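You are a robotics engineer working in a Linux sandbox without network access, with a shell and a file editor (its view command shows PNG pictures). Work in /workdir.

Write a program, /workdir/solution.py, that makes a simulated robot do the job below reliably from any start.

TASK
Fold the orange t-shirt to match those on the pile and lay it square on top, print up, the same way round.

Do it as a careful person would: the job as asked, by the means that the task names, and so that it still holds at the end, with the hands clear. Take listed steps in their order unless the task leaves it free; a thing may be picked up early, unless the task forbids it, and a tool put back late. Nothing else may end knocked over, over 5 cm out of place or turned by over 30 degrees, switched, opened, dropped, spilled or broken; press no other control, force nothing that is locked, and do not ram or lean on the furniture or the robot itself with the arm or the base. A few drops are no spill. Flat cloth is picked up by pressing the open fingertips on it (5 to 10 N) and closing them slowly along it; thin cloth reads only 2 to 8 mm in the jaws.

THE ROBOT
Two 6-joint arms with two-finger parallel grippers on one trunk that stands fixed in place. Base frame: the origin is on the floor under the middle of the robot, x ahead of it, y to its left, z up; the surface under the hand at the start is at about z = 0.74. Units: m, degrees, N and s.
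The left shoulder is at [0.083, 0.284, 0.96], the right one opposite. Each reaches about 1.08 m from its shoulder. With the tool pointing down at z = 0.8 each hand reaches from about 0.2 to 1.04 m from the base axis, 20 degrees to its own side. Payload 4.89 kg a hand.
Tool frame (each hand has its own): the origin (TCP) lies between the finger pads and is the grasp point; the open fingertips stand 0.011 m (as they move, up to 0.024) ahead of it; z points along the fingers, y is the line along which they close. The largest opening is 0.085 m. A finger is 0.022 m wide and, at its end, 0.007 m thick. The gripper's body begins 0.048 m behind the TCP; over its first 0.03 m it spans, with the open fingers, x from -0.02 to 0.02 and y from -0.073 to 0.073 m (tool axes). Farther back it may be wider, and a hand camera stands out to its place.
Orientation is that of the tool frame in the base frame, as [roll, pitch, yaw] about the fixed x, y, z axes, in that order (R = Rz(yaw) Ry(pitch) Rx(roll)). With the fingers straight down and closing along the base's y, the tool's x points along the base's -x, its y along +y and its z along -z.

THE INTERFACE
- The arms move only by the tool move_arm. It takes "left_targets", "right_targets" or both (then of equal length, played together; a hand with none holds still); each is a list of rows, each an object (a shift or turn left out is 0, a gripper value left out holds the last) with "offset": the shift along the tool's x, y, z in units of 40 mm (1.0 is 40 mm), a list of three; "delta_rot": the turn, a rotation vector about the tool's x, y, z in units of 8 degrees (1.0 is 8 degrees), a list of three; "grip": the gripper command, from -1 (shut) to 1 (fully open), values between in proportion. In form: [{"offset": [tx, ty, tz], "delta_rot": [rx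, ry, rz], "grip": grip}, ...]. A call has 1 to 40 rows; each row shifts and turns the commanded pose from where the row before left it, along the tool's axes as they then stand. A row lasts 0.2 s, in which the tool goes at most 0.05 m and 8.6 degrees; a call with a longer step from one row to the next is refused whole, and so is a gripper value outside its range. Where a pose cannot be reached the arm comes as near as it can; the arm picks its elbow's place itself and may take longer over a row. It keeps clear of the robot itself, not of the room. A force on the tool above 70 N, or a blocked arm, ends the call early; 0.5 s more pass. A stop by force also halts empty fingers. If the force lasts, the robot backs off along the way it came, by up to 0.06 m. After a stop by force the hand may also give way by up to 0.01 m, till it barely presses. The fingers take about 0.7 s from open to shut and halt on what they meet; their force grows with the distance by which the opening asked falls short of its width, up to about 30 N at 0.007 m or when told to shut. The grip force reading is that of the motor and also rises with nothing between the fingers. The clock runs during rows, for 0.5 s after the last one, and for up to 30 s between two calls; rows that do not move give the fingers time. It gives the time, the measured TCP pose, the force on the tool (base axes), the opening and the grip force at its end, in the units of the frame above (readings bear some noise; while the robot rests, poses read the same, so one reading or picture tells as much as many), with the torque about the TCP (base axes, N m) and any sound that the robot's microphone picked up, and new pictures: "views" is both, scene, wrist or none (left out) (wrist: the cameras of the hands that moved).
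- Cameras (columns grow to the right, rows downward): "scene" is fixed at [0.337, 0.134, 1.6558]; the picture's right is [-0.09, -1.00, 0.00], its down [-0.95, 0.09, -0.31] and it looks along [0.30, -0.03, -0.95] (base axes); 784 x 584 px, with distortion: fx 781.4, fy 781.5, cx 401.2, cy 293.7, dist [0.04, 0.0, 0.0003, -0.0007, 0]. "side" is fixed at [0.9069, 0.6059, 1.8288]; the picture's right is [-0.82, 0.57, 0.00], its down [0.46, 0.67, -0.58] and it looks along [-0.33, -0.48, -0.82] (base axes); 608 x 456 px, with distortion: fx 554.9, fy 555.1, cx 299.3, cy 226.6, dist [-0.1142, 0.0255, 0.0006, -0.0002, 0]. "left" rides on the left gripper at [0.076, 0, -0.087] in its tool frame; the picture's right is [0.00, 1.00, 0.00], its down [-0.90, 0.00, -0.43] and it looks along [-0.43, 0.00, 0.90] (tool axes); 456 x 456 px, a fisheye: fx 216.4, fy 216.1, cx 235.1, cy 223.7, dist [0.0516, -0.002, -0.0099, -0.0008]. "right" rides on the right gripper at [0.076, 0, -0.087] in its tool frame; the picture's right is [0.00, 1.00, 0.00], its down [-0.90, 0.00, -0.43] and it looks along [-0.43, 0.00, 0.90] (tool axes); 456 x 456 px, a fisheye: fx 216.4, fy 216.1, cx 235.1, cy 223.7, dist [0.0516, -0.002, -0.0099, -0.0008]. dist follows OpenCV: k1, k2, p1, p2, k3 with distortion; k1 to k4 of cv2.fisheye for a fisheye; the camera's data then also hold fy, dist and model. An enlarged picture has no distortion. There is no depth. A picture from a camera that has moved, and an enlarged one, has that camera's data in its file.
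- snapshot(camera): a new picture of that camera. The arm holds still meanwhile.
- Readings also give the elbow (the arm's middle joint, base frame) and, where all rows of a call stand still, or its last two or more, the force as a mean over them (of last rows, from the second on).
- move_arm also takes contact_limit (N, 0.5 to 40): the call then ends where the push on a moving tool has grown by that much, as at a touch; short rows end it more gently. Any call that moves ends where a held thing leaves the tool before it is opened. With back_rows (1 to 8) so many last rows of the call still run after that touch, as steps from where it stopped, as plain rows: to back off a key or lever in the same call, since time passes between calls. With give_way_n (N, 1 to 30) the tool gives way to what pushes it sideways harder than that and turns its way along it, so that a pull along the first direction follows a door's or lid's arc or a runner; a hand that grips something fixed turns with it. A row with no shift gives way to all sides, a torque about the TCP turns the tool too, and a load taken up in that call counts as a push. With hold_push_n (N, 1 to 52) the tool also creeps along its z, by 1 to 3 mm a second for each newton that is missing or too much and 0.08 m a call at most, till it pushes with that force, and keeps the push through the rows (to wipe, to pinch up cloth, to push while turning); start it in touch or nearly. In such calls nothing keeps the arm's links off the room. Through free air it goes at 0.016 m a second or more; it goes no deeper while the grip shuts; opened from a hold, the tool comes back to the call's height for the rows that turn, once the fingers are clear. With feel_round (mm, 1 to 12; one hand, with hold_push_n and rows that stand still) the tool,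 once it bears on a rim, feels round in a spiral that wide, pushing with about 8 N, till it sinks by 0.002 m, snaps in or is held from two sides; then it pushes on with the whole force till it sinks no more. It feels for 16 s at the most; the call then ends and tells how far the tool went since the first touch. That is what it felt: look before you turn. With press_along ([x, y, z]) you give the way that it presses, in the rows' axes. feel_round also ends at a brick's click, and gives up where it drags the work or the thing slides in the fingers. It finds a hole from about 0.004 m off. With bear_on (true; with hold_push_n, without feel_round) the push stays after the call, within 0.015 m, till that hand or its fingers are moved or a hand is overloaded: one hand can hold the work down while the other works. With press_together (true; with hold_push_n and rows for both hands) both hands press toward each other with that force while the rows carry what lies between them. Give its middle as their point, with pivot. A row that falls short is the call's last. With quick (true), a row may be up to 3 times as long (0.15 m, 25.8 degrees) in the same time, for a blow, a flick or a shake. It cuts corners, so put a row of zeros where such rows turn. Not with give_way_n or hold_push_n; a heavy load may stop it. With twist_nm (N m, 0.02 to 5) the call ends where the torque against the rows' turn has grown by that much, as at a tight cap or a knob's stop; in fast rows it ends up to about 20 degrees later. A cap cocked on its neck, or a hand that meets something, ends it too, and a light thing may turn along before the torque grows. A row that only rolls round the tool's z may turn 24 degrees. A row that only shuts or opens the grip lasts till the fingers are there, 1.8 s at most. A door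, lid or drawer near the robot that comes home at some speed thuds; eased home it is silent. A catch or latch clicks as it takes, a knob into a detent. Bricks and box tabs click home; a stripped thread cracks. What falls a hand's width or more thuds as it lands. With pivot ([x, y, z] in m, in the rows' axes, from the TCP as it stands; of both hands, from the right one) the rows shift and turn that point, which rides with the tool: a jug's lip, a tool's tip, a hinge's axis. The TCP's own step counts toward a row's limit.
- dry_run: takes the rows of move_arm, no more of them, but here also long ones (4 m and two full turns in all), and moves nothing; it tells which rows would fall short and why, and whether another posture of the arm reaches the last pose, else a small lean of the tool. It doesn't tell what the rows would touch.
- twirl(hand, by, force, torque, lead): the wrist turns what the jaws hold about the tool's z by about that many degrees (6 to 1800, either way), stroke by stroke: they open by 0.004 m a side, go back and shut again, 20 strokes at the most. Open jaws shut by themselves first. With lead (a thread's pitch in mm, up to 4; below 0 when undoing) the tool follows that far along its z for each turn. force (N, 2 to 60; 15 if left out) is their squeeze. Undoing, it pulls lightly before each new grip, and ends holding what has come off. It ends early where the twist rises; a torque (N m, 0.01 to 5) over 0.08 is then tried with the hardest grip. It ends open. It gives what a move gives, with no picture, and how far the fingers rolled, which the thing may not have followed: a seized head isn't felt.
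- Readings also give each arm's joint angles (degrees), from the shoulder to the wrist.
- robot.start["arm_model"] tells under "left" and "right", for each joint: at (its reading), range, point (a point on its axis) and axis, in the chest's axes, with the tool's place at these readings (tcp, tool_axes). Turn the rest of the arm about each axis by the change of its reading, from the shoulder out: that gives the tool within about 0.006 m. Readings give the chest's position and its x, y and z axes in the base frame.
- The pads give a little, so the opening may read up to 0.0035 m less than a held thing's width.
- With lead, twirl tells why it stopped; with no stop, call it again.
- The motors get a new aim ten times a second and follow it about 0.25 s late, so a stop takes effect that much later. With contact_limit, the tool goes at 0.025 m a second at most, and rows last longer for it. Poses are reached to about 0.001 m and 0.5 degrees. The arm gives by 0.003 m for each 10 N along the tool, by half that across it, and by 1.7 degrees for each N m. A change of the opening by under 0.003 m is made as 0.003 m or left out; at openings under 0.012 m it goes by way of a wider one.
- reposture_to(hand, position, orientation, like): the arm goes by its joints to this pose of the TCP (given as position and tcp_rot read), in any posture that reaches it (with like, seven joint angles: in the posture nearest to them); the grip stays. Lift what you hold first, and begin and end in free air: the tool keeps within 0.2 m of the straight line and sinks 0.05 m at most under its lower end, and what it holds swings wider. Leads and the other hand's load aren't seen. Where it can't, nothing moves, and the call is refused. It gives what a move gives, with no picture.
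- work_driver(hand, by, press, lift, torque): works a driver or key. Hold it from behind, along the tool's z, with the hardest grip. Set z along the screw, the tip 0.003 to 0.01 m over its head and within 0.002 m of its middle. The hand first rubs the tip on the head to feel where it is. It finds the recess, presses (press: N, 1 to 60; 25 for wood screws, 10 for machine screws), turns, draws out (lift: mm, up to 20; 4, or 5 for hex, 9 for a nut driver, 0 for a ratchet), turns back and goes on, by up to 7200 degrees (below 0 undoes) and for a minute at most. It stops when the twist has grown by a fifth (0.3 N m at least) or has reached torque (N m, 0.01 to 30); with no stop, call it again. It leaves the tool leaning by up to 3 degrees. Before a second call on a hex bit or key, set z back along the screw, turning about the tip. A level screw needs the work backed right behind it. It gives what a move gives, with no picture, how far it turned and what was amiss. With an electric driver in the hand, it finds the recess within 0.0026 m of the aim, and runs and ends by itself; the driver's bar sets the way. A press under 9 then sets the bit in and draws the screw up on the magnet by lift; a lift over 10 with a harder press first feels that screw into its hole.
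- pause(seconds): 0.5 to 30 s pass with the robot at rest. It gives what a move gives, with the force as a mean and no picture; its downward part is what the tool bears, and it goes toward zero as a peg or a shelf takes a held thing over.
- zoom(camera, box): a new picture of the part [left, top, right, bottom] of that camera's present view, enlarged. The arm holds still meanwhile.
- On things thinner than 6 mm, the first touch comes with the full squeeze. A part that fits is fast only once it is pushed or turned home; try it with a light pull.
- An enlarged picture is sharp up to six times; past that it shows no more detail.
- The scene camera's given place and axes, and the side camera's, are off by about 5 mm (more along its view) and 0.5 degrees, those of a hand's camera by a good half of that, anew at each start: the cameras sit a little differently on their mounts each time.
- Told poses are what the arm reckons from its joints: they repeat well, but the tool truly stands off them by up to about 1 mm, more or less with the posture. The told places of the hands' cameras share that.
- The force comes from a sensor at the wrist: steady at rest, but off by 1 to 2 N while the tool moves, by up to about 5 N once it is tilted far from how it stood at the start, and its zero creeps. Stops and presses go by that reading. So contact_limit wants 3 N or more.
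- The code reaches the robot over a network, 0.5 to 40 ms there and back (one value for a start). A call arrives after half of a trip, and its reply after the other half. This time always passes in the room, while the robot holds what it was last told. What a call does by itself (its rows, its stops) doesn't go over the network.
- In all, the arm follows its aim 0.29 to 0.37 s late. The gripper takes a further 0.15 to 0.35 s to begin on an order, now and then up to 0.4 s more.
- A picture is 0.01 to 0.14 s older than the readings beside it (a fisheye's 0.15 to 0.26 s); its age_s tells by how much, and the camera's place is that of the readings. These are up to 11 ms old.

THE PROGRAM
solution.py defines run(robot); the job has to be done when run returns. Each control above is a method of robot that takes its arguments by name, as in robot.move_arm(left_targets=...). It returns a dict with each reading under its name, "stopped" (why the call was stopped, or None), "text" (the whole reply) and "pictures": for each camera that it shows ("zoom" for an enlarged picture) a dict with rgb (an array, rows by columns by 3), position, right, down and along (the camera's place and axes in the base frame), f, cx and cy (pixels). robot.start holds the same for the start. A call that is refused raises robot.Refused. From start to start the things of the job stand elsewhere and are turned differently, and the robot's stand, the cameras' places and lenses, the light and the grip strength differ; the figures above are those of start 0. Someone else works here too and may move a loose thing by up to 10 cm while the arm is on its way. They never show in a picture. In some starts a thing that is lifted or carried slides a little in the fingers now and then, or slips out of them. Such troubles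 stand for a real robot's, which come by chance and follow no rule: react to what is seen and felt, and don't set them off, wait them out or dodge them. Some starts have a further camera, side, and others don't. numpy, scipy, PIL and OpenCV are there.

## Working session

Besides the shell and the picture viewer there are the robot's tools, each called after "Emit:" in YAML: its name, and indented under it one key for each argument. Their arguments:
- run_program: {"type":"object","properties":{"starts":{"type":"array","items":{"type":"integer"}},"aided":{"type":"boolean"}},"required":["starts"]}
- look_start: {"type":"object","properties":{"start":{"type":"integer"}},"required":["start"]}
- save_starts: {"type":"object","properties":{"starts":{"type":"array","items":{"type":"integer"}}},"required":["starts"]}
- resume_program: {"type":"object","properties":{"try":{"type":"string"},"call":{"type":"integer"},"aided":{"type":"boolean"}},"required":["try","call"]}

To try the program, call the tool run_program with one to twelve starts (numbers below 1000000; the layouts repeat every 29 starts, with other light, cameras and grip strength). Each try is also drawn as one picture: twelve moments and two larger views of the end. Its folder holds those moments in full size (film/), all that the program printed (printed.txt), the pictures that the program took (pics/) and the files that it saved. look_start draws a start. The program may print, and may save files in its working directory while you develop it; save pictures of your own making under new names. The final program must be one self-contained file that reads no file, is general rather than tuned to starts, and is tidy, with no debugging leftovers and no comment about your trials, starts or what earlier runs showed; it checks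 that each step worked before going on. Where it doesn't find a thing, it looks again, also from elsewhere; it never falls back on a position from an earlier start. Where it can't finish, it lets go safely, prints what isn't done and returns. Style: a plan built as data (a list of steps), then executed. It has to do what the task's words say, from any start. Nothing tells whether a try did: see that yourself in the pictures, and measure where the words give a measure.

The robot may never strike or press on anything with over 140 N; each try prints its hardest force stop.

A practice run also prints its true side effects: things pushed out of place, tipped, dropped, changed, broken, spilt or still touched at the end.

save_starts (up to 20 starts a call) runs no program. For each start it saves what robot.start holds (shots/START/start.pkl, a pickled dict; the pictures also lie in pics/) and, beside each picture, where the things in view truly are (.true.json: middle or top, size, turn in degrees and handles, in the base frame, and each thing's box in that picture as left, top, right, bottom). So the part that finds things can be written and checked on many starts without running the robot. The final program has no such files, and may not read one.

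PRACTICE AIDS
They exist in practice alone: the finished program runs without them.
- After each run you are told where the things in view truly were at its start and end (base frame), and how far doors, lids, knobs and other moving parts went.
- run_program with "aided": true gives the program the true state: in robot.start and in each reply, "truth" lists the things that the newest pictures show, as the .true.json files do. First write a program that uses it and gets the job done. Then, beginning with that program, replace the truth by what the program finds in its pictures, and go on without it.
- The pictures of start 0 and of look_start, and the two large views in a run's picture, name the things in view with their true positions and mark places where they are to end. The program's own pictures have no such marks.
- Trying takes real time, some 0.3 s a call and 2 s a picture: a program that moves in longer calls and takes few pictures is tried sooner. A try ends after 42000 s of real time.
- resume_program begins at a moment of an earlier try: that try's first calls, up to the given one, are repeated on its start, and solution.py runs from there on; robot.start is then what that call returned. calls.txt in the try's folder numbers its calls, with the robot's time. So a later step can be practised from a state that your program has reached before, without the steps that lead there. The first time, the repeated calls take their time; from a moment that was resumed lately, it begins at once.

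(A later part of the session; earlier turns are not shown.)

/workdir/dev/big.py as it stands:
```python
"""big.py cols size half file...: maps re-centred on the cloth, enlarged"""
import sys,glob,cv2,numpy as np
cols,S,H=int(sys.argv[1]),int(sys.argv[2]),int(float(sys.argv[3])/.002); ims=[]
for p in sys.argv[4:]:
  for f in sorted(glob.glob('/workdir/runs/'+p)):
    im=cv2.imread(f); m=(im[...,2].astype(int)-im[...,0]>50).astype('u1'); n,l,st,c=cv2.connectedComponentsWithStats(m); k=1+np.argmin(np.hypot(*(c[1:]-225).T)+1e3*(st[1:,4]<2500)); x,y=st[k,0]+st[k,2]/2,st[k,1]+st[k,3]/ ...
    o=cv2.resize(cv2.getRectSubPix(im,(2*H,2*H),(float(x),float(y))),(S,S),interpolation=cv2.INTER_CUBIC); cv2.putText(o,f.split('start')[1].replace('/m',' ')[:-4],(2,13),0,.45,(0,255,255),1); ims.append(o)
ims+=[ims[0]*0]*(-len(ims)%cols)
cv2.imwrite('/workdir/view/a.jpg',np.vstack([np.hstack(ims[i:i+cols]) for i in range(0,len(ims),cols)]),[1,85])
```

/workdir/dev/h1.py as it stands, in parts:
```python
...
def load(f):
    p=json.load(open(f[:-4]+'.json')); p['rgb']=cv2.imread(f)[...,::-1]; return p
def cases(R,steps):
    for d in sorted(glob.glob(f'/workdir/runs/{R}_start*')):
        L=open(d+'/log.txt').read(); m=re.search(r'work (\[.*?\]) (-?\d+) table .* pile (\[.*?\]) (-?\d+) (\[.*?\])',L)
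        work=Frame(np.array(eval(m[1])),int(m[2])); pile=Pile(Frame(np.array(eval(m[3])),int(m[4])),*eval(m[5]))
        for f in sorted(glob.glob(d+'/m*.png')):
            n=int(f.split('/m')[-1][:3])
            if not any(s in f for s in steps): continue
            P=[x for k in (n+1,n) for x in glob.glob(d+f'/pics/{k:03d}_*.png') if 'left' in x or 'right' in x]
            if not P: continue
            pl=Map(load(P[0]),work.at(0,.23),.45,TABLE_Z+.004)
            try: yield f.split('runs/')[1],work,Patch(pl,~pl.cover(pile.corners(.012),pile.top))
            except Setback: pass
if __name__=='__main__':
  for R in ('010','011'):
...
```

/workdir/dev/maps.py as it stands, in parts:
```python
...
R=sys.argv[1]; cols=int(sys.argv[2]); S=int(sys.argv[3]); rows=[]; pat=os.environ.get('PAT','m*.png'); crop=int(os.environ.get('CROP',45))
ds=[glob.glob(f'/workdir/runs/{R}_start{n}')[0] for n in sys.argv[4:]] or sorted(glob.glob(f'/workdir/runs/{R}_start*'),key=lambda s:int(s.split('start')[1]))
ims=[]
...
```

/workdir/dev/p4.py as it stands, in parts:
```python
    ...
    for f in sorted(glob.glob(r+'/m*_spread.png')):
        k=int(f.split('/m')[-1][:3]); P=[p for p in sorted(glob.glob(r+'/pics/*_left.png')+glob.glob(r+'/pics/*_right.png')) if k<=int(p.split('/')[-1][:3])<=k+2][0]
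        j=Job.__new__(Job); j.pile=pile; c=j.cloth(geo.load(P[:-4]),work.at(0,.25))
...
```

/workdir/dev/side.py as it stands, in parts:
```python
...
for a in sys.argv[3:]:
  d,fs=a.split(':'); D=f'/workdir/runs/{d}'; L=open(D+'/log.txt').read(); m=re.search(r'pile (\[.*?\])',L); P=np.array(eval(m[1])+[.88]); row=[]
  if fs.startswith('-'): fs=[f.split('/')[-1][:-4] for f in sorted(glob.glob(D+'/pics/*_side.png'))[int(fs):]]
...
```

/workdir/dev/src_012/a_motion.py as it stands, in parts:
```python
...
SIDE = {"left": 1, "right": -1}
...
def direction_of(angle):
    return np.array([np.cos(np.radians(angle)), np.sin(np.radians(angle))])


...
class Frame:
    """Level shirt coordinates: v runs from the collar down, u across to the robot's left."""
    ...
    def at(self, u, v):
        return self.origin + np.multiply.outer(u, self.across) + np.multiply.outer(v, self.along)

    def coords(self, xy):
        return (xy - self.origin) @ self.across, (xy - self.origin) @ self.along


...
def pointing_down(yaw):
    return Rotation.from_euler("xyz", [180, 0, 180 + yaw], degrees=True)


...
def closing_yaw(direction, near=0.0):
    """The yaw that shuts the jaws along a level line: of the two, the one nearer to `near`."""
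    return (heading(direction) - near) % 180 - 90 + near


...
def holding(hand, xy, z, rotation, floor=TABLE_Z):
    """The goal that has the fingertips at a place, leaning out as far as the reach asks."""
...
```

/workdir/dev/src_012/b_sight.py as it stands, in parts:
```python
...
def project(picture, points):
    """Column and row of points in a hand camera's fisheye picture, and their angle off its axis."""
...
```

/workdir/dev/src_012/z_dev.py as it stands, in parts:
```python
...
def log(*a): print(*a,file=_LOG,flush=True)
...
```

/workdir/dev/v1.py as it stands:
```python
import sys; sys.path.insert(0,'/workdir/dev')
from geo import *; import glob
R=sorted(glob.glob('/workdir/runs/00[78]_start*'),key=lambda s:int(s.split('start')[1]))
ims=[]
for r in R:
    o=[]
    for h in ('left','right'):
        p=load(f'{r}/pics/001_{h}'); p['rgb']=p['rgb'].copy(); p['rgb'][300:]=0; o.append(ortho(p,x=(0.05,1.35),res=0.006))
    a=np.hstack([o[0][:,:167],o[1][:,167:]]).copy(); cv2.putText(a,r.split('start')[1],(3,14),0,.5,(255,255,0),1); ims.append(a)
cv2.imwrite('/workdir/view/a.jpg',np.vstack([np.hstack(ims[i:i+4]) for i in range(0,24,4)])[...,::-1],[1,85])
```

View /workdir/view/a.jpg

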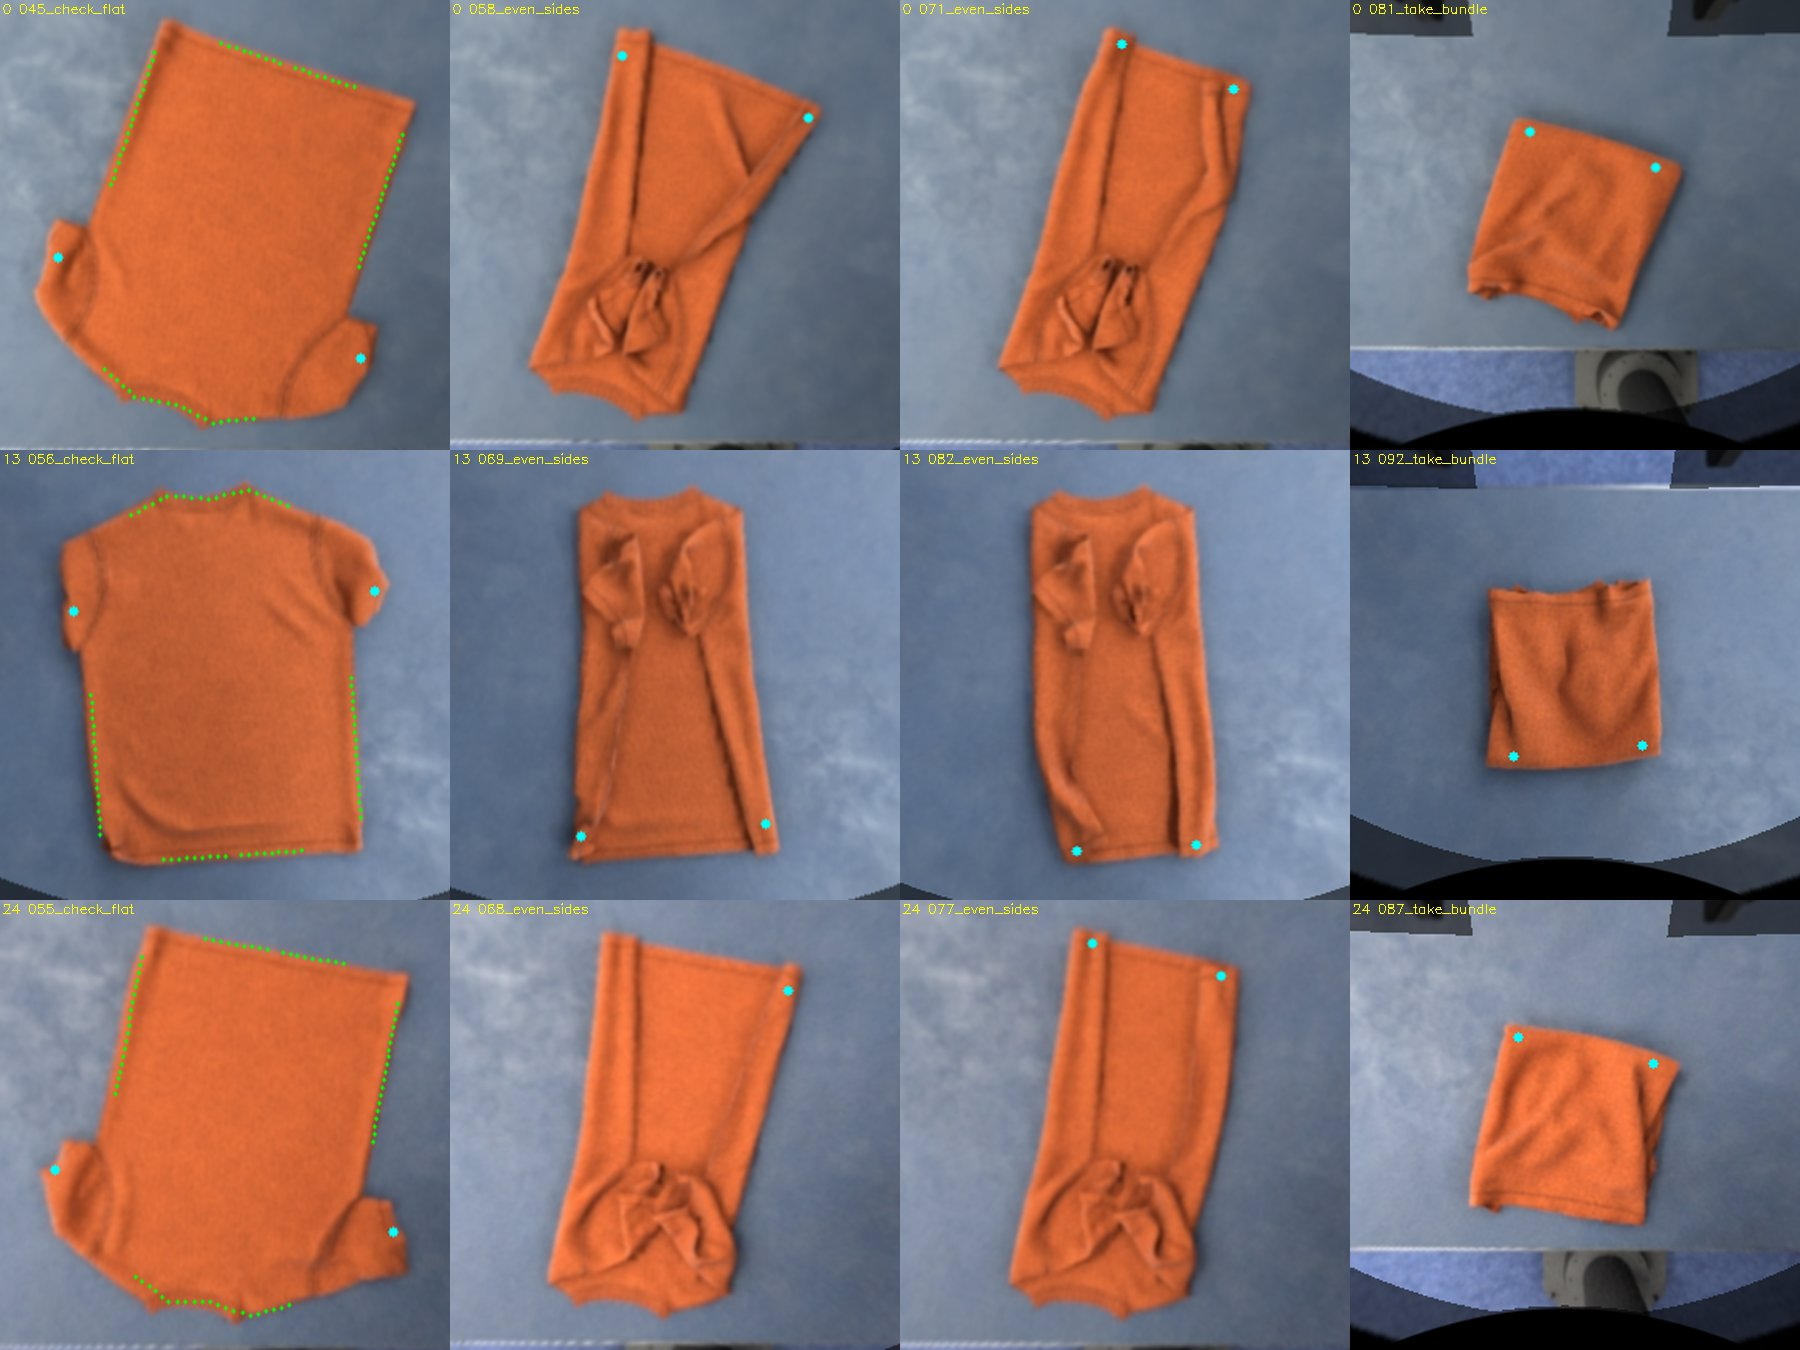

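```bash
cd /workdir; cat > dev/fin.py <<'E'
"""fin.py ROUND cols size starts..: last wrist picture in the true pile frame (collar up), 1 cm ticks"""
import sys,glob,json,re,cv2,numpy as np,pickle
sys.path.insert(0,'/workdir/dev'); from h1 import *
R,cols,S=sys.argv[1],int(sys.argv[2]),int(sys.argv[3]); ims=[]
def truepile(n):
    T=json.load(open(glob.glob(f'/workdir/shots/{int(n)%29}/pics/*scene.true.json')[0]))
    T=[t for f in glob.glob(f'/workdir/shots/{int(n)%29}/pics/*.true.json') for t in (lambda x:x if isinstance(x,list) else x['things'])(json.load(open(f))) if t['name'].startswith('folded')]
    return max(T,key=lambda t:(t.get('middle') or t.get('centre'))[2])
if __name__=='__main__':
  for n in sys.argv[4:] or sorted([d.split('start')[1] for d in glob.glob(f'/workdir/runs/{R}_start*')],key=int):
    d=f'/workdir/runs/{R}_start{n}'; t=truepile(n); c=np.array((t.get('middle') or t.get('centre'))[:2]); fr=Frame(c,t['turn_deg']-90 if 'turn_deg' in t else t['turn']-90)
    p=load(sorted(glob.glob(d+'/pics/*_left.png')+glob.glob(d+'/pics/*_right.png'))[-1]); H=.17
    g=(np.arange(S)+.5)/S*2*H-H; V,U=np.meshgrid(g,g,indexing='ij'); right=direction_of(fr.angle+90)
    xy=c+U[...,None]*right+V[...,None]*fr.along; col,row,_=project(p,np.dstack([xy,np.full((S,S),.812)]))
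    im=cv2.remap(np.ascontiguousarray(p['rgb'][...,::-1]),col.astype('f4'),row.astype('f4'),cv2.INTER_CUBIC); px=lambda u,v:(int((u+H)/2/H*S),int((v+H)/2/H*S))
    cv2.rectangle(im,px(-.1075,-.122),px(.1075,.122),(0,255,0),1); cv2.rectangle(im,px(-.1325,-.147),px(.1325,.147),(255,255,0),1)
    m=re.findall(r'tee (\[\[.*\]\]) (\[.*?\]) (\S+)',open(d+'/log.txt').read())
    if m:
        for k,q in enumerate(eval(m[-1][0])+[eval(m[-1][1])]): w=np.array(q[:2])-c; cv2.circle(im,px(w@right,w@fr.along),3,[(255,0,0),(255,0,0),(0,0,0),(0,0,0),(255,0,255)][k],-1)
    cv2.putText(im,f'{n} '+(m[-1][2] if m else ''),(2,14),0,.5,(0,255,255),1); ims.append(im)
  ims+=[ims[0]*0]*(-len(ims)%cols); cv2.imwrite('/workdir/view/a.jpg',np.vstack([np.hstack(ims[i:i+cols]) for i in range(0,len(ims),cols)]),[1,88])
E
python3 - <<'E'
import json,glob
print(open(glob.glob('/workdir/shots/0/pics/*scene.true.json')[0]).read()[:1500])
E
cat src/v1.py
```

```text
{"time_s": 0.0, "things": [{"name": "orange t-shirt", "centre": [0.629, 0.073, 0.766], "corners": [[0.749, 0.074, 0.743], [0.659, 0.22, 0.748], [0.5, 0.076, 0.745], [0.598, -0.057, 0.77]], "top_z": 0.82, "own_corners": [[0.57, 0.067, 0.746], [0.609, 0.104, 0.742], [0.629, 0.038, 0.741], [0.67, 0.213, 0.747]], "lies_open": 0.21, "neck": [0.679, 0.098, 0.742], "box": [308, 194, 546, 389]}, {"name": "folded orange t-shirt", "centre": [0.668, -0.303, 0.792], "size": [0.215, 0.244, 0.021], "yaw": -117.0, "tilt": 0, "foot_top_z": [0.781, 0.802], "box": [646, 110, 802, 321]}, {"name": "folded orange t-shirt", "centre": [0.674, -0.298, 0.771], "size": [0.215, 0.244, 0.021], "yaw": -116.0, "tilt": 0, "foot_top_z": [0.759, 0.783], "box": [638, 116, 796, 322]}, {"name": "folded orange t-shirt", "centre": [0.667, -0.3, 0.75], "size": [0.215, 0.244, 0.021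], "yaw": -118.0, "tilt": 0, "foot_top_z": [0.738, 0.762], "box": [633, 217, 790, 335]}]}


DEEP='a'
def deep_pinch(arms,bites,line):
    if DEEP=='a': return pinch(arms,bites)
    log('     deep',DEEP,{h:_r(b.point) for h,b in bites.items()})
    G={h:bite_goal(h,b)[0] for h,b in bites.items()}; yaws={h:b.yaws[0] for h,b in bites.items()}
    if DEEP=='b':
        def g(h,w,dz=0.0):
            b=bites[h]; inner=b.point+0.022*line; tilt=np.interp(w,[0.02,0.06],[6,8]); R=leaned(G[h].rotation,tilt,line)
            p=np.append(inner-w/2*line,0)-R.apply([0,0,fingertip(w)]); p[2]=TABLE_Z-0.002+lowest_part(R,w)+dz
            return Goal(p,R,w)
        arms.move({**{h:g(h,0.06,0.11) for h in HANDS},'pace':2})
        arms.move({h:g(h,0.06,0.025) for h in HANDS},{h:g(h,0.06) for h in HANDS},{h:Goal() for h in HANDS})
        arms.move(*[{h:g(h,w) for h in HANDS} for w in (0.05,0.04,0.03,0.02)])
        arms.move({h:arms.shifted(h,[0,0,0.003])._replace(opening=0) for h in HANDS},{h:Goal(opening=0) for h in HANDS})
    if DEEP=='c':
        up=lambda d:{h:g._replace(position=g.position+[0,0,d]) for h,g in G.items()}
        arms.move({**up(0.11),'pace':2}); arms.move(up(0.03),up(0.012))
        arms.move({'rows':3,**{h:Goal() for h in HANDS}},*[{h:Goal(opening=w) for h in HANDS} for w in (0.045,0.03,0.015,0)],hold_push_n=10)
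        arms.aim.update({h:arms.aim[h]._replace(position=arms.measured(h).position) for h in HANDS})
    arms.check_grip(HANDS)
    return yaws
```

```bash
cd /workdir; sed -i "s/fr=Frame(c,t\['turn_deg'\]-90 if 'turn_deg' in t else t\['turn'\]-90)/fr=Frame(c,t['yaw']-90)/" dev/fin.py; python3 dev/fin.py 012 3 560 0 13 21 24 6 28
python3 - <<'E'
import sys; sys.path.insert(0,'/workdir/dev'); sys.argv=['x','0','1','1']
from fin import *
print('n side ang | far hand: v limit (z=.83 / z=1.0) | dist of corners')
for n in range(29):
    t=truepile(n); c=np.array(t['centre'][:2]); fr=Frame(c,t['yaw']-90); far='left' if c[1]<0 else 'right'
    out=[]
    for z in (.83,1.0):
        ok=[v for v in np.arange(-.3,.3,.005) if holding(far,fr.at(SIDE[far]*.082,v),z,pointing_down(closing_yaw(fr.along,-90*SIDE[far])))]
        out.append('%.3f..%.3f'%(min(ok),max(ok)) if ok else '-')
    print(n,far,c,round(fr.angle%360),out)
E
```

```text
n side ang | far hand: v limit (z=.83 / z=1.0) | dist of corners
0 left [ 0.668 -0.303] 153 ['-0.185..0.295', '-0.190..0.295']
1 right [0.693 0.375] 29 ['-0.300..0.110', '-0.300..0.115']
2 left [ 0.795 -0.507] 175 ['0.045..0.295', '0.035..0.295']
3 left [ 0.652 -0.329] 168 ['-0.220..0.295', '-0.230..0.295']
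4 left [ 0.536 -0.309] 192 ['-0.300..0.295', '-0.300..0.295']
5 left [ 0.619 -0.285] 196 ['-0.300..0.295', '-0.300..0.295']
6 right [0.69  0.235] 334 ['-0.300..0.295', '-0.300..0.295']
7 left [ 0.778 -0.434] 153 ['-0.005..0.295', '-0.010..0.295']
8 left [ 0.741 -0.305] 159 ['-0.140..0.295', '-0.145..0.295']
9 left [ 0.687 -0.28 ] 205 ['-0.300..0.295', '-0.300..0.295']
10 left [ 0.78  -0.391] 189 ['-0.125..0.295', '-0.135..0.295']
11 left [ 0.758 -0.233] 181 ['-0.235..0.295', '-0.245..0.295']
12 left [ 0.605 -0.363] 211 ['-0.300..0.295', '-0.300..0.295']
13 right [0.657 0.411] 356 ['-0.300..0.215', '-0.300..0.230']
14 left [ 0.775 -0.397] 196 ['-0.155..0.295', '-0.170..0.295']
15 left [ 0.739 -0.34 ] 166 ['-0.130..0.295', '-0.140..0.295']
16 left [ 0.602 -0.209] 170 ['-0.300..0.295', '-0.300..0.295']
17 left [ 0.511 -0.285] 193 ['-0.300..0.295', '-0.300..0.295']
18 left [ 0.657 -0.391] 159 ['-0.140..0.295', '-0.150..0.295']
19 right [0.684 0.288] 353 ['-0.300..0.295', '-0.300..0.295']
20 left [ 0.626 -0.259] 201 ['-0.300..0.295', '-0.300..0.295']
21 right [0.7  0.32] 15 ['-0.300..0.175', '-0.300..0.185']
22 right [0.72  0.418] 23 ['-0.300..0.065', '-0.300..0.075']
23 right [0.737 0.377] 348 ['-0.300..0.205', '-0.300..0.215']
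24 left [ 0.591 -0.357] 194 ['-0.300..0.295', '-0.300..0.295']
25 left [ 0.761 -0.403] 171 ['-0.075..0.295', '-0.085..0.295']
26 left [ 0.593 -0.257] 206 ['-0.300..0.295', '-0.300..0.295']
27 left [ 0.406 -0.336] 171 ['-0.300..0.295', '-0.300..0.295']
28 left [ 0.653 -0.3  ] 187 ['-0.300..0.295', '-0.300..0.295']
```

View /workdir/view/a.jpg

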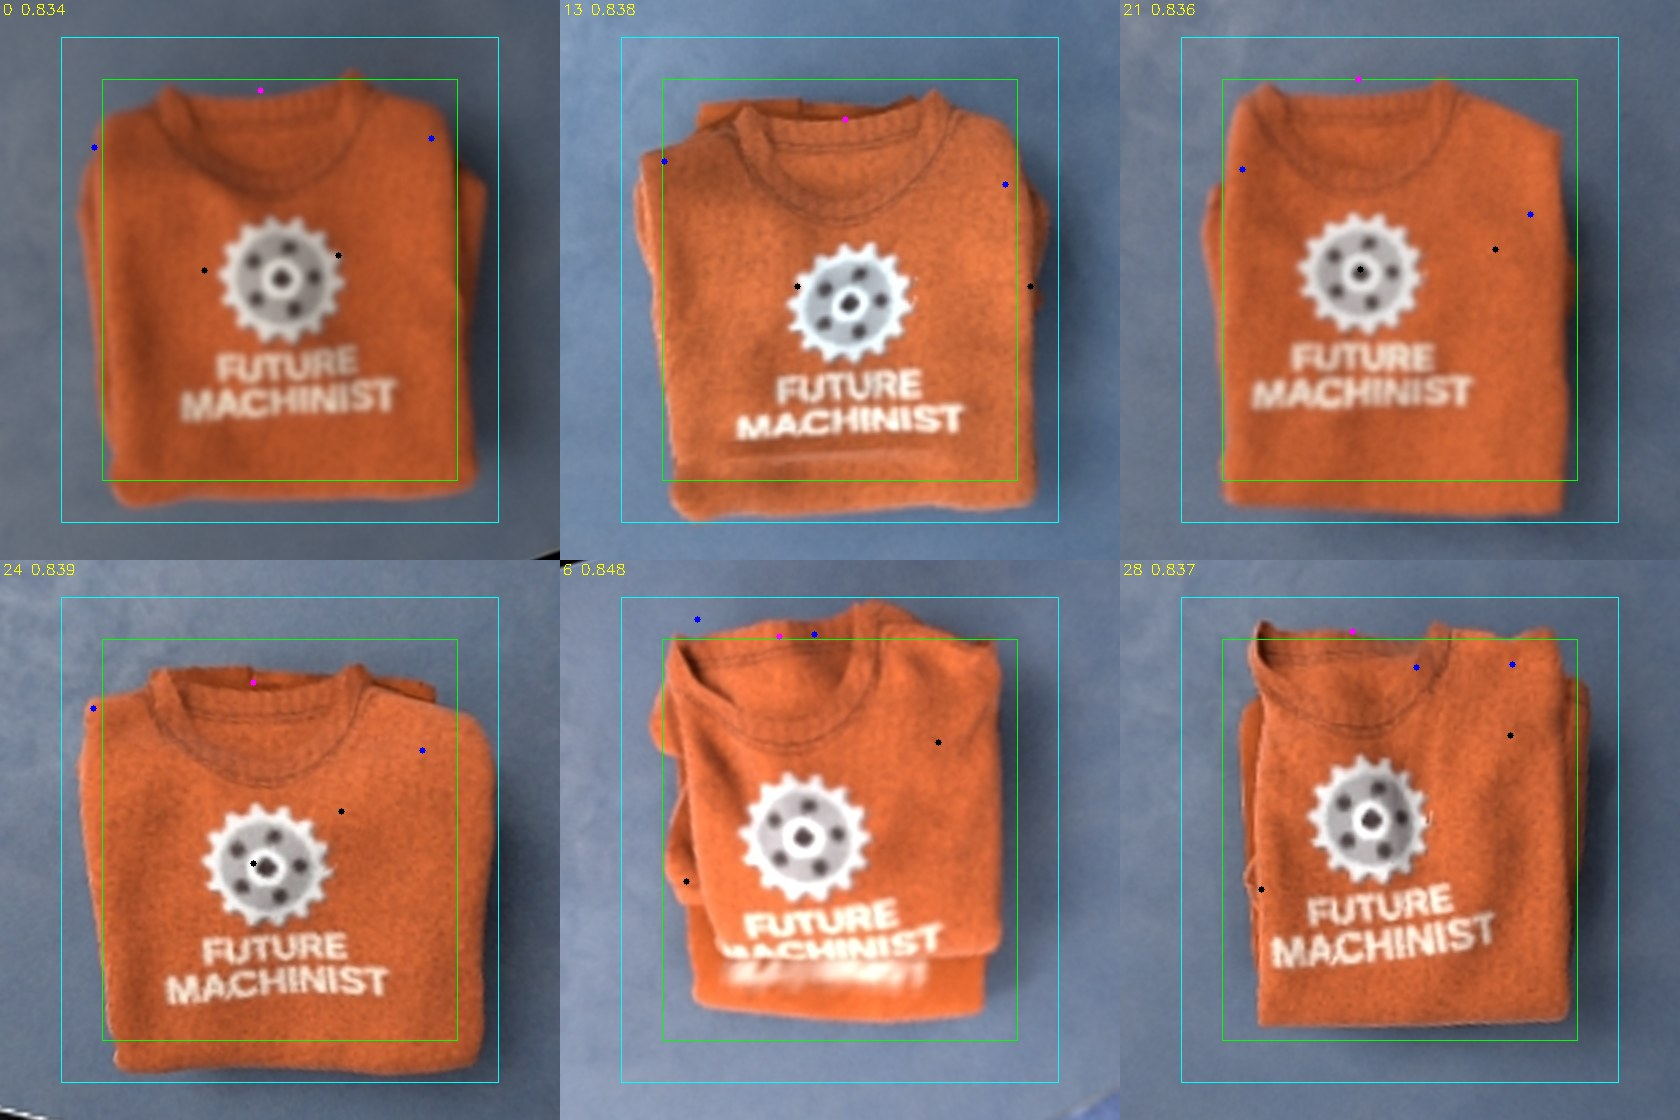

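```bash
cd /workdir; cat > dev/tr.py <<'E'
"""tr.py ROUND: true corners in the fitted shirt frame at each look after check_flat"""
import sys,glob,re,numpy as np
sys.path.insert(0,'/workdir/dev'); from h1 import *
for d in sorted(glob.glob(f'/workdir/runs/{sys.argv[1]}_start*'),key=lambda s:int(s.split('start')[1])):
    L=open(d+'/log.txt').read(); i=L.rfind('== check_flat')
    if i<0: continue
    L=L[i:]; m=re.search(r'-> (\[.*?\]) (\S+) misfit',L); fr=Frame(np.array(eval(m[1])),float(m[2])); print('start',d.split('start')[1]); step=''; last=None
    for l in L.split('\n'):
        if l.startswith('=='): step=l[3:]
        m=re.search(r'tee (\[\[.*\]\]) (\[.*?\]) (\S+)',l)
        if m and step in sys.argv[2].split(',') and l!=last:
            last=l; P=np.array(eval(m[1])+[eval(m[2])]); u,v=fr.coords(P[:,:2]); o=[*np.argsort(-u[:2]),*(2+np.argsort(-u[2:4])),4]
            print('  %-11s'%step,' '.join('(%4d %3d %2d)'%(u[k]*1e3,v[k]*1e3,(P[k,2]-.74)*1e3) for k in o),'top %d'%((float(m[3])-.74)*1e3))
        if 'excess' in l and len(sys.argv)>3: print('      ',l.replace('0.0','').replace(',',''))
E
python3 dev/tr.py 012 check_flat,even_sides x
```

```text
start 0
  check_flat  ( 175 473  2) (-169 470  2) ( 173 118  5) (-178 112  1) (  12   1  2) top 27
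  even_sides  (  89 474 20) (-138 454 14) (  47 114 20) ( -48 107 23) (   3   3  2) top 33
            excess [18 11 03 -01 -07 -11 -08 -07] [43 29 11 02 -02 -03 -03 -05]
  even_sides  (  66 477 12) ( -33 447 17) (  48 115 20) ( -48 109 24) (   3   3  2) top 33
            excess [-03 02 01 -01 -07 -09 -09 -08] [-09  07 06 03 - -02 -04]
start 4
  check_flat  ( 171 471  5) (-167 471  8) ( 153 134  5) (-172 114  1) (   6   2  2) top 31
  even_sides  (  83 473 11) (-167 437  6) (  56 133 20) ( -52 112 27) (   0   3  2) top 35
            excess [07 04 - -05 -12 -14 -14 -14] [63 51 29 03 01 01 02 03]
  even_sides  (  69 477 10) ( -33 439 15) (  56 134 20) ( -52 113 27) (   0   3  2) top 35
            excess [-05 -04 -05 -07 -12 -14 -13 -14] [-01 07 15 09 04 03 02 03]
start 5
  check_flat  ( 166 467  2) (-173 467 12) ( 176 120  1) (-191 130  1) (   7  -3  2) top 40
  even_sides  ( 110 467 18) (-153 451 18) (  65 119  9) ( -70 130  9) (   0  -1  2) top 42
            excess [2 14 09 03 -04 -07 -08 -05] [46 35 21 08 - -04 -04 -05]
  even_sides  (  91 470 15) ( -57 451 26) (  65 120  9) ( -73 133  9) (   0  -1  2) top 42
            excess [09 1 05 01 -04 -07 -08 -05] [-16 -06 05 06 01 -02 -04 -06]
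start 6
  check_flat  ( 152 458 11) (-178 464  2) ( 166 107  1) (-184 113  1) ( -28  -5  2) top 32
  even_sides  ( 113 454 16) (-174 421  5) (  39 112 16) ( -28 118 17) ( -31  -4  2) top 49
            excess [27 21 15 07 02 -08 -02 -] [59 35  -05 -07 -07 -07 -06]
  even_sides  (  61 451 16) ( -56 431 21) (  40 114 16) ( -30 122 17) ( -31  -4  2) top 44
            excess [04 1 12 08 03 -06 -02 -] [-09 01  -03 -05 -07 -07 -07]
start 9
  check_flat  ( 173 475  3) (-165 459  2) ( 184 112  1) (-160 100  1) (  25  -5  2) top 28
  even_sides  (  91 472  7) (-169 428  2) (  37 110 20) ( -59  95 24) (  17  -2  2) top 33
            excess [18 13 08 01 -03 -14 -07 -05] [54 52 34 07 - - 01 02]
  even_sides  (  59 470  8) ( -43 427 23) (  39 112 20) ( -58  97 24) (  17  -2  2) top 35
            excess [-14 - 01 -01 -03 -1 -06 -05] [-13 -02 02 01  - 01 01]
start 13
  check_flat  ( 164 450  6) (-165 470  2) ( 138 115  1) (-178 124  1) (  11   1  2) top 29
  even_sides  ( 125 451 28) ( -96 471 17) (  96 112 22) ( -29 133 23) (   8   2  2) top 38
            excess [27 2 15 07 -01 -05 -04 -07] [17 12 06 04 01  01 02]
  even_sides  (  34 442 14) ( -58 466 25) (  97 113 22) ( -29 134 23) (   8   2  2) top 34
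            excess [-14 -06 05 03 01 -03 -04 -07] [02 04 06 03 01  01 01]
start 16
  check_flat  ( 177 477  8) (-160 484  7) ( 157 125  1) (-175 133  4) (   1   9  2) top 31
  even_sides  ( 172 447  8) (-168 447  2) (  56 116 17) ( -43 134 16) (  -7  10  2) top 43
            excess [51 26 -03 -07 -13 -16 -15 -14] [67 58 31 08 08 07 07 06]
  even_sides  (  34 453 15) ( -33 446 15) (  58 117 18) ( -44 136 16) (  -7  10  2) top 41
            excess [-2 -1 -06 -05 -09 -13 -14 -15] [-03 08 12 09 08 07 07 05]
start 19
  check_flat  ( 163 461 10) (-175 466  2) ( 177 104  8) (-207  88  1) (  -8  10  2) top 36
  even_sides  ( 159 436 10) (-170 424  2) (  34 108 25) ( -28 111 37) ( -12  11  2) top 53
            excess [56 39 12 04 -04 -08 -11 -12] [47 4 08 02 02  03 04]
  even_sides  (  38 436 14) ( -68 436 27) (  33 109 24) ( -28 113 37) ( -12  11  2) top 53
            excess [-16 -04 02 02 -05 -09 -11 -12] [-07 -01 03 04 05 02 04 05]
start 21
  check_flat  ( 167 452  2) (-168 475 12) ( 153 100  7) (-186 119  1) ( -30  -8  2) top 29
  even_sides  ( 174 421  2) (-163 432 11) (  52 101 17) ( -28 123 17) ( -37  -5  2) top 40
            excess [63 52 24 04 -01 -07 -06 -03] [6 29 02 01 -02  - -]
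  even_sides  (  16 422 25) ( -29 436 12) (  51 102 17) ( -30 124 18) ( -36  -6  2) top 40
            excess [-17 -09 -03 01 - -07 -06 -03] [-06 04 07 04 03 01  01]
start 24
  check_flat  ( 169 476  2) (-174 469  8) ( 198 134  7) (-229  93  3) (  15   1  2) top 26
  even_sides  (  78 474 11) (-112 472 16) (  13 137 14) ( -46 137 28) (  12   4  2) top 40
            excess [13 07 03 -01 -05 -03 01 02] [28 25 18 13 08 04 09 11]
  even_sides  (  65 483 12) ( -61 460  9) (  12 143 14) ( -48 140 28) (  12   5  2) top 39
            excess [ -03 -04 -05 -07 -05 -01 01] [03 09 15 15 12 07 09 11]
start 26
  check_flat  ( 166 474  9) (-166 467  2) ( 168 124  1) (-172 106  1) (  22  -3  2) top 32
  even_sides  (  86 470 19) (-166 433  2) (  60 122 16) ( -69 112 15) (  13   0  2) top 48
            excess [18 1 04 -04 -07 -13 -12 -11] [55 43 15 02 02 -  ]
  even_sides  (  74 471 12) ( -47 436 13) (  61 121 16) ( -69 114 15) (  13   0  2) top 49
            excess [- 05 02 -03 -07 -11 -12 -11] [-06 05 1 06 03 01 - ]
start 28
  check_flat  ( 173 472  2) (-157 464 13) ( 205 122  1) (-170 121  1) (  30  -2  2) top 39
  even_sides  ( 170 429  2) (-155 439 13) (   3 129 20) ( -75 113 17) (  26  -1  2) top 43
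            excess [59 34  -04 -08 -1 -11 -13] [59 52 25 04 01 - 01 01]
  even_sides  (  50 435 11) ( -24 436 15) (   6 133 20) ( -74 114 19) (  26  -1  2) top 44
            excess [-18 -05 01  -04 -07 -09 -12] [-05 02 1 09 02  01 01]
```

```bash
cd /workdir; sed -n '/== pull_straight/,/== check_flat/p' runs/012_start24/log.txt | cut -c1-150;  ls runs/012_start24/pics | grep side.png | head -12 | tr '\n' ' '; ls runs/012_start0/pics | grep side.png | head -12 | tr '\n' ' '; ls runs/012_start6/pics | grep side.png | head -12 | tr '\n' ' '
```

```text
== pull_straight
     fit [0.328, 0.163] -10 -> [0.339, 0.173] -15.0 misfit 0.0038
     misfit 0.0038 n=46
     bites {'left': ([0.813, 0.215], -10), 'right': ([0.73, -0.093], -10)}
#39 [1790] t=72.4 n=8 L [0.813, 0.214, 0.873] F[0.0, 0.0, 0.0] w35.2/0 R [0.73, -0.094, 0.874] F[-0.0, -0.0, -0.0] w34.8/0 
#41 [1886] t=76.5 n=5 L [0.813, 0.215, 0.766] F[-1.0, -1.0, 6.0] w11.5/1 R [0.73, -0.092, 0.766] F[0.0, 2.0, 7.0] w13.7/2 
#43 [1947] t=78.3 n=2 L [0.813, 0.214, 0.766] F[-1.0, -2.0, 4.0] w3.7/25 R [0.73, -0.092, 0.766] F[0.0, 3.0, 3.0] w2.2/25 
#45 [2044] t=82.0 n=14 L [0.373, 0.314, 1.243] F[-0.0, -2.0, 0.0] w3.7/25 R [0.319, 0.007, 1.244] F[-0.0, 2.0, -1.0] w2.2/25 
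#47 [2112] t=84.6 n=9 L [0.652, 0.264, 1.014] F[-0.0, -2.0, 0.0] w3.7/25 R [0.598, -0.044, 1.014] F[-0.0, 2.0, -0.0] w2.2/25 
#49 [2185] t=87.0 n=8 L [0.874, 0.225, 0.779] F[-0.0, -2.0, 1.0] w3.7/25 R [0.818, -0.084, 0.778] F[-0.0, 2.0, 0.0] w2.2/25 
#51 [2224] t=88.6 n=1 L [0.874, 0.226, 0.779] F[0.0, 0.0, 0.0] w34.8/0 R [0.818, -0.084, 0.778] F[-1.0, -1.0, -0.0] w35.5/0 
#53 [2233] t=89.8 n=2 L [0.874, 0.226, 0.869] F[0.0, -0.0, 0.0] w34.8/0 R [0.818, -0.084, 0.868] F[-0.0, 0.0, -0.0] w35.5/0 
== check_flat
000_side.png 040_side.png 042_side.png 044_side.png 046_side.png 048_side.png 050_side.png 052_side.png 054_side.png 093_side.png 095_side.png 097_side.png 000_side.png 031_side.png 033_side.png 035_side.png 037_side.png 039_side.png 041_side.png 043_side.png 045_side.png 088_side.png 090_side.png 092_side.png 000_side.png 031_side.png 033_side.png 035_side.png 037_side.png 039_side.png 041_side.png 043_side.png 045_side.png 083_side.png 085_side.png 087_side.png 
```

```bash
cd /workdir; python3 dev/big.py 3 600 .3 '012_start21/m044*' '012_start6/m046*' '012_start9/m061*' '012_start28/m054*' '012_start26/m045*' '012_start19/m053*'; grep -A12 '== check_flat' runs/012_start21/log.txt | cut -c1-160
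```

```text
== check_flat
#43 [1655] t=73.2 n=9 L [0.452, 0.52, 1.149] F[-0.0, -0.0, 1.0] w85.2/0 R [0.709, -0.179, 1.175] F[1.0, -1.0, 0.0] w85.2/0 
#44 snapshot {'camera': 'right'}
     tee [[0.454, -0.415, 0.752], [0.343, -0.097, 0.742], [0.672, 0.028, 0.747], [0.788, -0.293, 0.741]] [0.845, -0.099, 0.742] 0.769
     area 0.1733 print 0.0000 [0.616, -0.179]
     fit [0.85, -0.1] 200 -> [0.825, -0.074] 203.1 misfit 0.0072
     misfit 0.0096 n=22
     misfit 0.0022 n=19
     misfit 0.0134 n=19
     misfit 0.0058 n=18
== fold_sleeves
     bites {'left': ([0.625, 0.038], 23), 'right': ([0.784, -0.334], 23)}
#45 [1662] t=76.4 n=7 L [0.624, 0.037, 0.875] F[-0.0, -1.0, 0.0] w35.2/0 R [0.784, -0.333, 0.872] F[0.0, -0.0, 0.0] w35.5/0 
```

View /workdir/view/a.jpg

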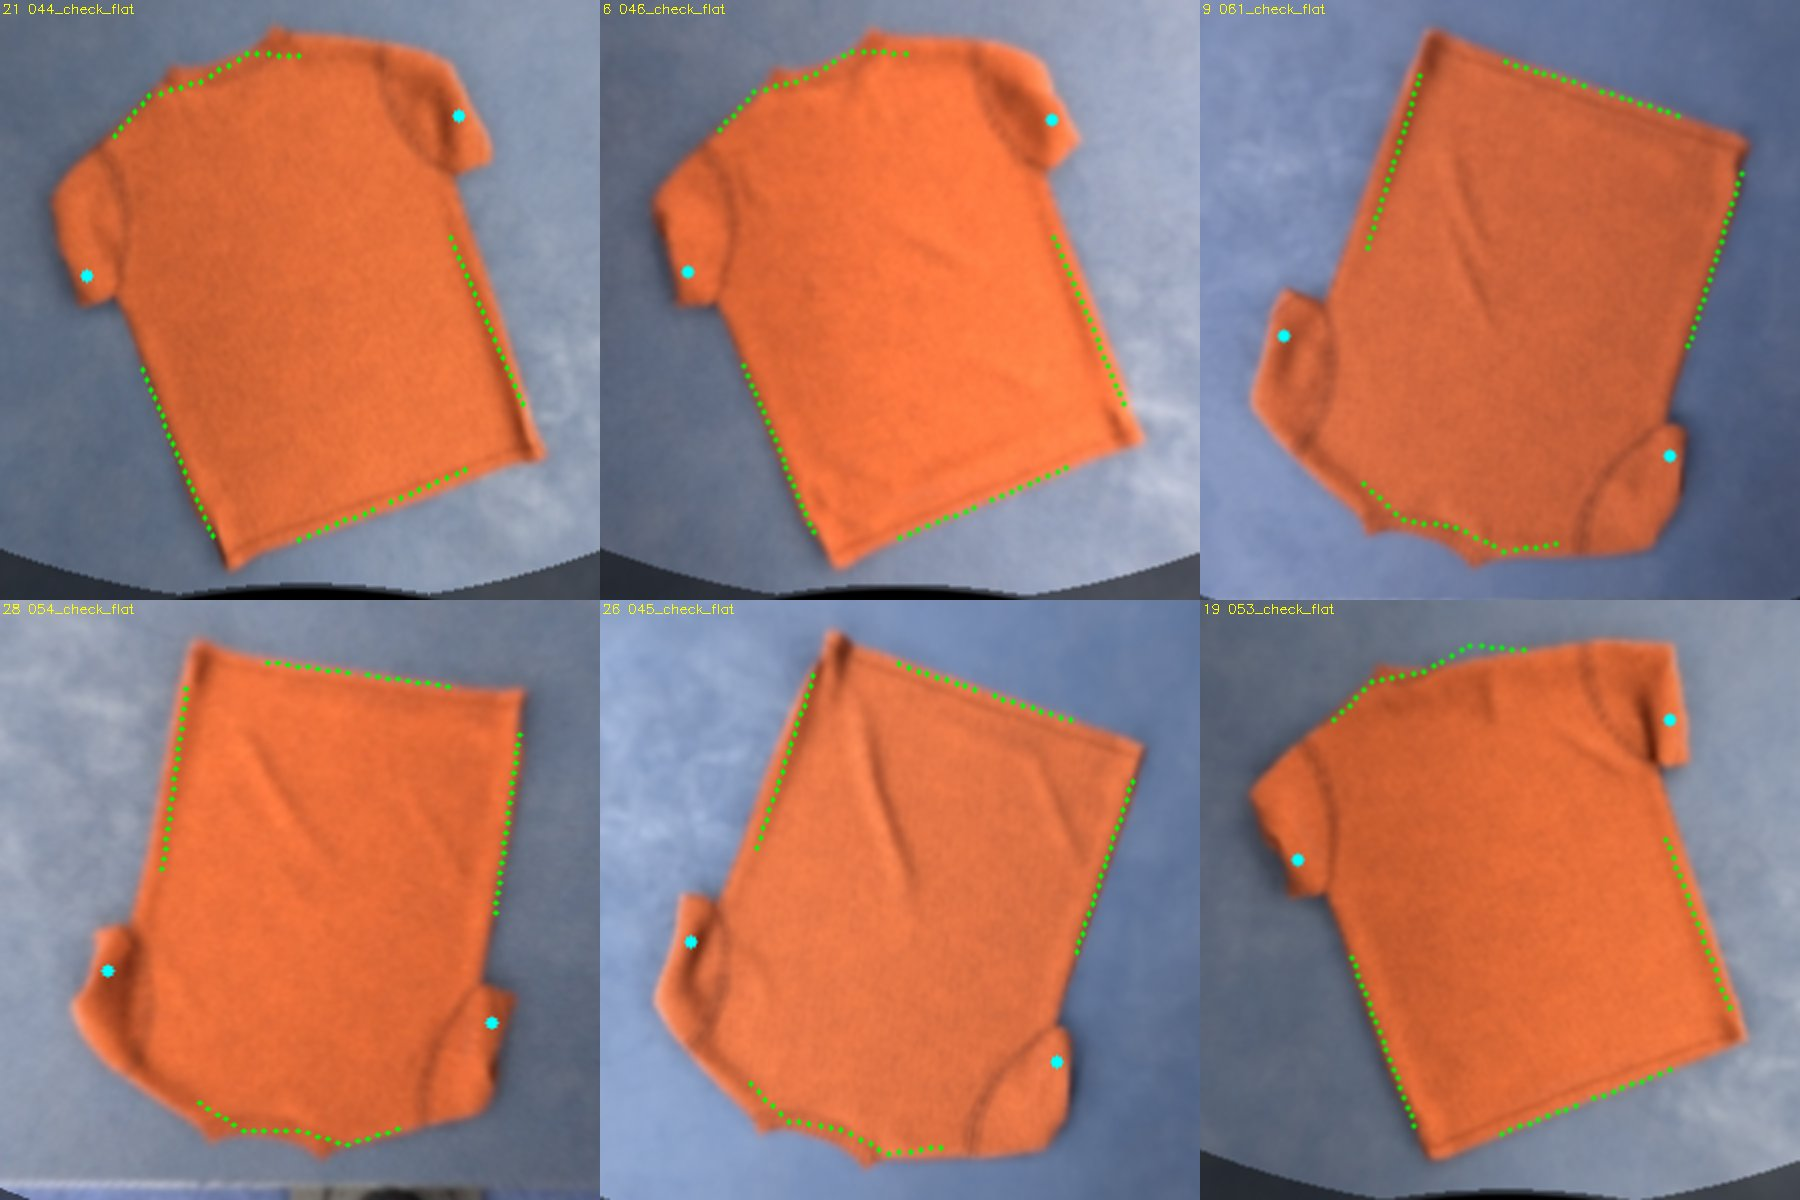

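```bash
cd /workdir; sed -n '/== take_opposite_tip/,/SETBACK/p' runs/012_start5/log.txt | head -24 | cut -c1-170; echo; grep -h SETBACK runs/0{09,10,11,12}_start*/log.txt | sort | uniq -c | sort -rn | cut -c1-150; grep -l "no cloth" runs/*/log.txt; grep -h "^     >" runs/*/log.txt | sed 's/[0-9.]\+/N/g' | sort | uniq -c | sort -rn | head -8 | cut -c1-200; grep -h -o "stopped in.*" runs/*/log.txt | sed 's/[0-9.]\+/N/g' | sort | uniq -c | sort -rn | head
```

```text
== take_opposite_tip
#11 [273] t=17.3 n=15 L [0.521, -0.04, 1.384] F[1.0, 0.0, -1.0] w2.7/24 
#12 [330] t=19.7 n=9 L [0.585, 0.301, 1.233] F[0.0, -1.0, -1.0] w2.7/24 
#13 [394] t=22.0 n=8 L [0.632, 0.566, 1.003] F[0.0, -0.0, 0.0] w2.7/24 
#14 [478] t=24.8 n=7 R [0.631, 0.124, 1.013] F[-0.0, 0.0, 0.0] w85.3/0 
#15 snapshot {'camera': 'right'}
     tee [[0.6, 0.36, 0.746], [0.592, 0.229, 0.742], [0.559, 0.227, 0.742], [0.634, 0.561, 0.984]] [0.643, 0.451, 0.754] 0.994
     area 0.0539 print 0.0044 [0.584, 0.39]
     bites {'right': ([0.592, 0.21], 20)}
#16 [556] t=27.4 n=2 R [0.591, 0.211, 0.873] F[1.0, 0.0, 1.0] w34.9/0 
#17 [658] t=30.3 n=5 R [0.592, 0.212, 0.769] F[0.0, 3.0, 12.0] w12.4/2 
#18 [725] t=31.9 n=2 R [0.592, 0.211, 0.769] F[0.0, 2.0, 8.0] w5.3/5 
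== spread
== lay_out
#19 [832] t=35.2 n=13 L [0.89, 0.382, 1.154] F[-0.0, -2.0, 0.0] w2.7/24 R [0.809, -0.081, 1.154] F[1.0, 2.0, 0.0] w4.8/5 
#20 [885] t=36.6 n=2 L [0.893, 0.394, 1.153] F[0.0, 0.0, -1.0] w2.7/24 R [0.808, -0.093, 1.154] F[1.0, -0.0, 1.0] w2.7/1 stopped in row 1 (left hand): the force on the to
#21 [995] t=39.9 n=13 L [0.52, 0.452, 0.78] F[0.0, -0.0, 0.0] w2.7/24 R [0.437, -0.012, 0.78] F[0.0, 0.0, 1.0] w0.0/20 
SETBACK lay_out no cloth in the right hand None
== take_opposite_tip
#30 [1229] t=55.0 n=11 L [0.528, 0.284, 1.112] F[1.0, 0.0, -1.0] w2.7/24 
#31 [1301] t=58.0 n=11 L [0.518, -0.04, 1.383] F[1.0, -0.0, -1.0] w2.7/24 
#32 [1360] t=60.5 n=9 L [0.587, 0.301, 1.234] F[-0.0, -0.0, -0.0] w2.7/24 
#33 [1443] t=63.6 n=8 L [0.635, 0.564, 1.005] F[0.0, -0.0, -1.0] w2.7/24 
#34 [1503] t=65.8 n=7 R [0.631, 0.123, 1.016] F[-0.0, 0.0, 0.0] w85.3/0 

     40 SETBACK check_flat the shirt doesn't lie flat pull it straight
     18 SETBACK find_shoulders the shirt's shoulders don't lie open None
      8 SETBACK shake_out the shirt doesn't lie flat None
      7 SETBACK check_flat the shirt doesn't lie flat None
      5 SETBACK shake_out a shoulder isn't to be seen None
      5 SETBACK fold_sides the shirt is shorter than it should be None
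      3 SETBACK spread the shirt hasn't come open None
      1 SETBACK shake_out the shirt lies with its print up None
      1 SETBACK shake_out stopped in row 2 (right hand): the held thing left the tool; the commanded pose is now the measured one None
      1 SETBACK open_sleeves stopped in row 3 (right hand): the held thing left the tool; the commanded pose is now the measured one None
      1 SETBACK open_sleeves stopped in row 3 (left hand): the held thing left the tool; the commanded pose is now the measured one None
      1 SETBACK lay_out no cloth in the right hand None
      1 SETBACK lay_flat no cloth in the right hand None
      1 SETBACK lay_flat no cloth in the left hand None
      1 SETBACK lay_flat a shoulder isn't to be seen None
      1 SETBACK fold_sides the sides aren't folded in evenly None
      1 SETBACK fold_hem the shirt is shorter than it should be None
runs/010_start0/log.txt
runs/010_start13/log.txt
runs/012_start5/log.txt
     20      > stopped in row N (right hand): the force on the tool changed by as much as was asked; the commanded pose now lies on the row's line, as far along as the tool got
     13      > stopped in row N (left hand): the force on the tool changed by as much as was asked; the commanded pose now lies on the row's line, as far along as the tool got
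      1      > stopped in row N (left hand): the held thing left the tool; the commanded pose is now the measured one
     57 stopped in row N (left hand): the force on the tool changed by as much
     51 stopped in row N (right hand): the force on the tool changed by as muc
     40 stopped in row N (right hand): the force on the tool changed by as much as was asked; the commanded pose now lies on the row's line, as far along as the tool got
     26 stopped in row N (left hand): the force on the tool changed by as much as was asked; the commanded pose now lies on the row's line, as far along as the tool got
      2 stopped in row N (right hand): the held thing left the tool; the commanded pose is now the measured one None
      2 stopped in row N (right hand): the held thing left the tool; the comma
      2 stopped in row N (left hand): the held thing left the tool; the commanded pose is now the measured one
      1 stopped in row N (left hand): the held thing left the tool; the commanded pose is now the measured one None
      1 stopped in row N (left hand): the held thing left the tool; the comman
```

```bash
cd /workdir; python3 - <<'E'
import glob,re
# events in which a closed hand's width changes by >1.2 mm between calls
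for d in sorted(glob.glob('runs/0*_start*')):
    try: L=open(d+'/log.txt').read().split('\n')
    except: continue
    w={'L':None,'R':None}; step=''; ev=[]
    for l in L:
        if l.startswith('=='): step=l[3:]
        for h,x in re.findall(r'([LR]) \[[^\]]*\] F\[[^\]]*\] w(-?[\d.]+)/',l):
            x=float(x)
            if w[h] is not None and w[h]<9 and x<9 and w[h]>.5 and (x<.5): ev.append(f'{step}:{l.split()[0]}:{h} {w[h]}->{x}')
            w[h]=x
    if ev: print(d[5:],ev)
E
ls runs | wc -l
```

```text
009_start0 ['shake_out:#40:R 4.8->0.0']
010_start0 ['open_sleeves:#37:R 4.4->0.0']
010_start13 ['open_sleeves:#59:L 4.4->0.0']
012_start5 ['lay_out:#21:R 2.7->0.0']
97
```

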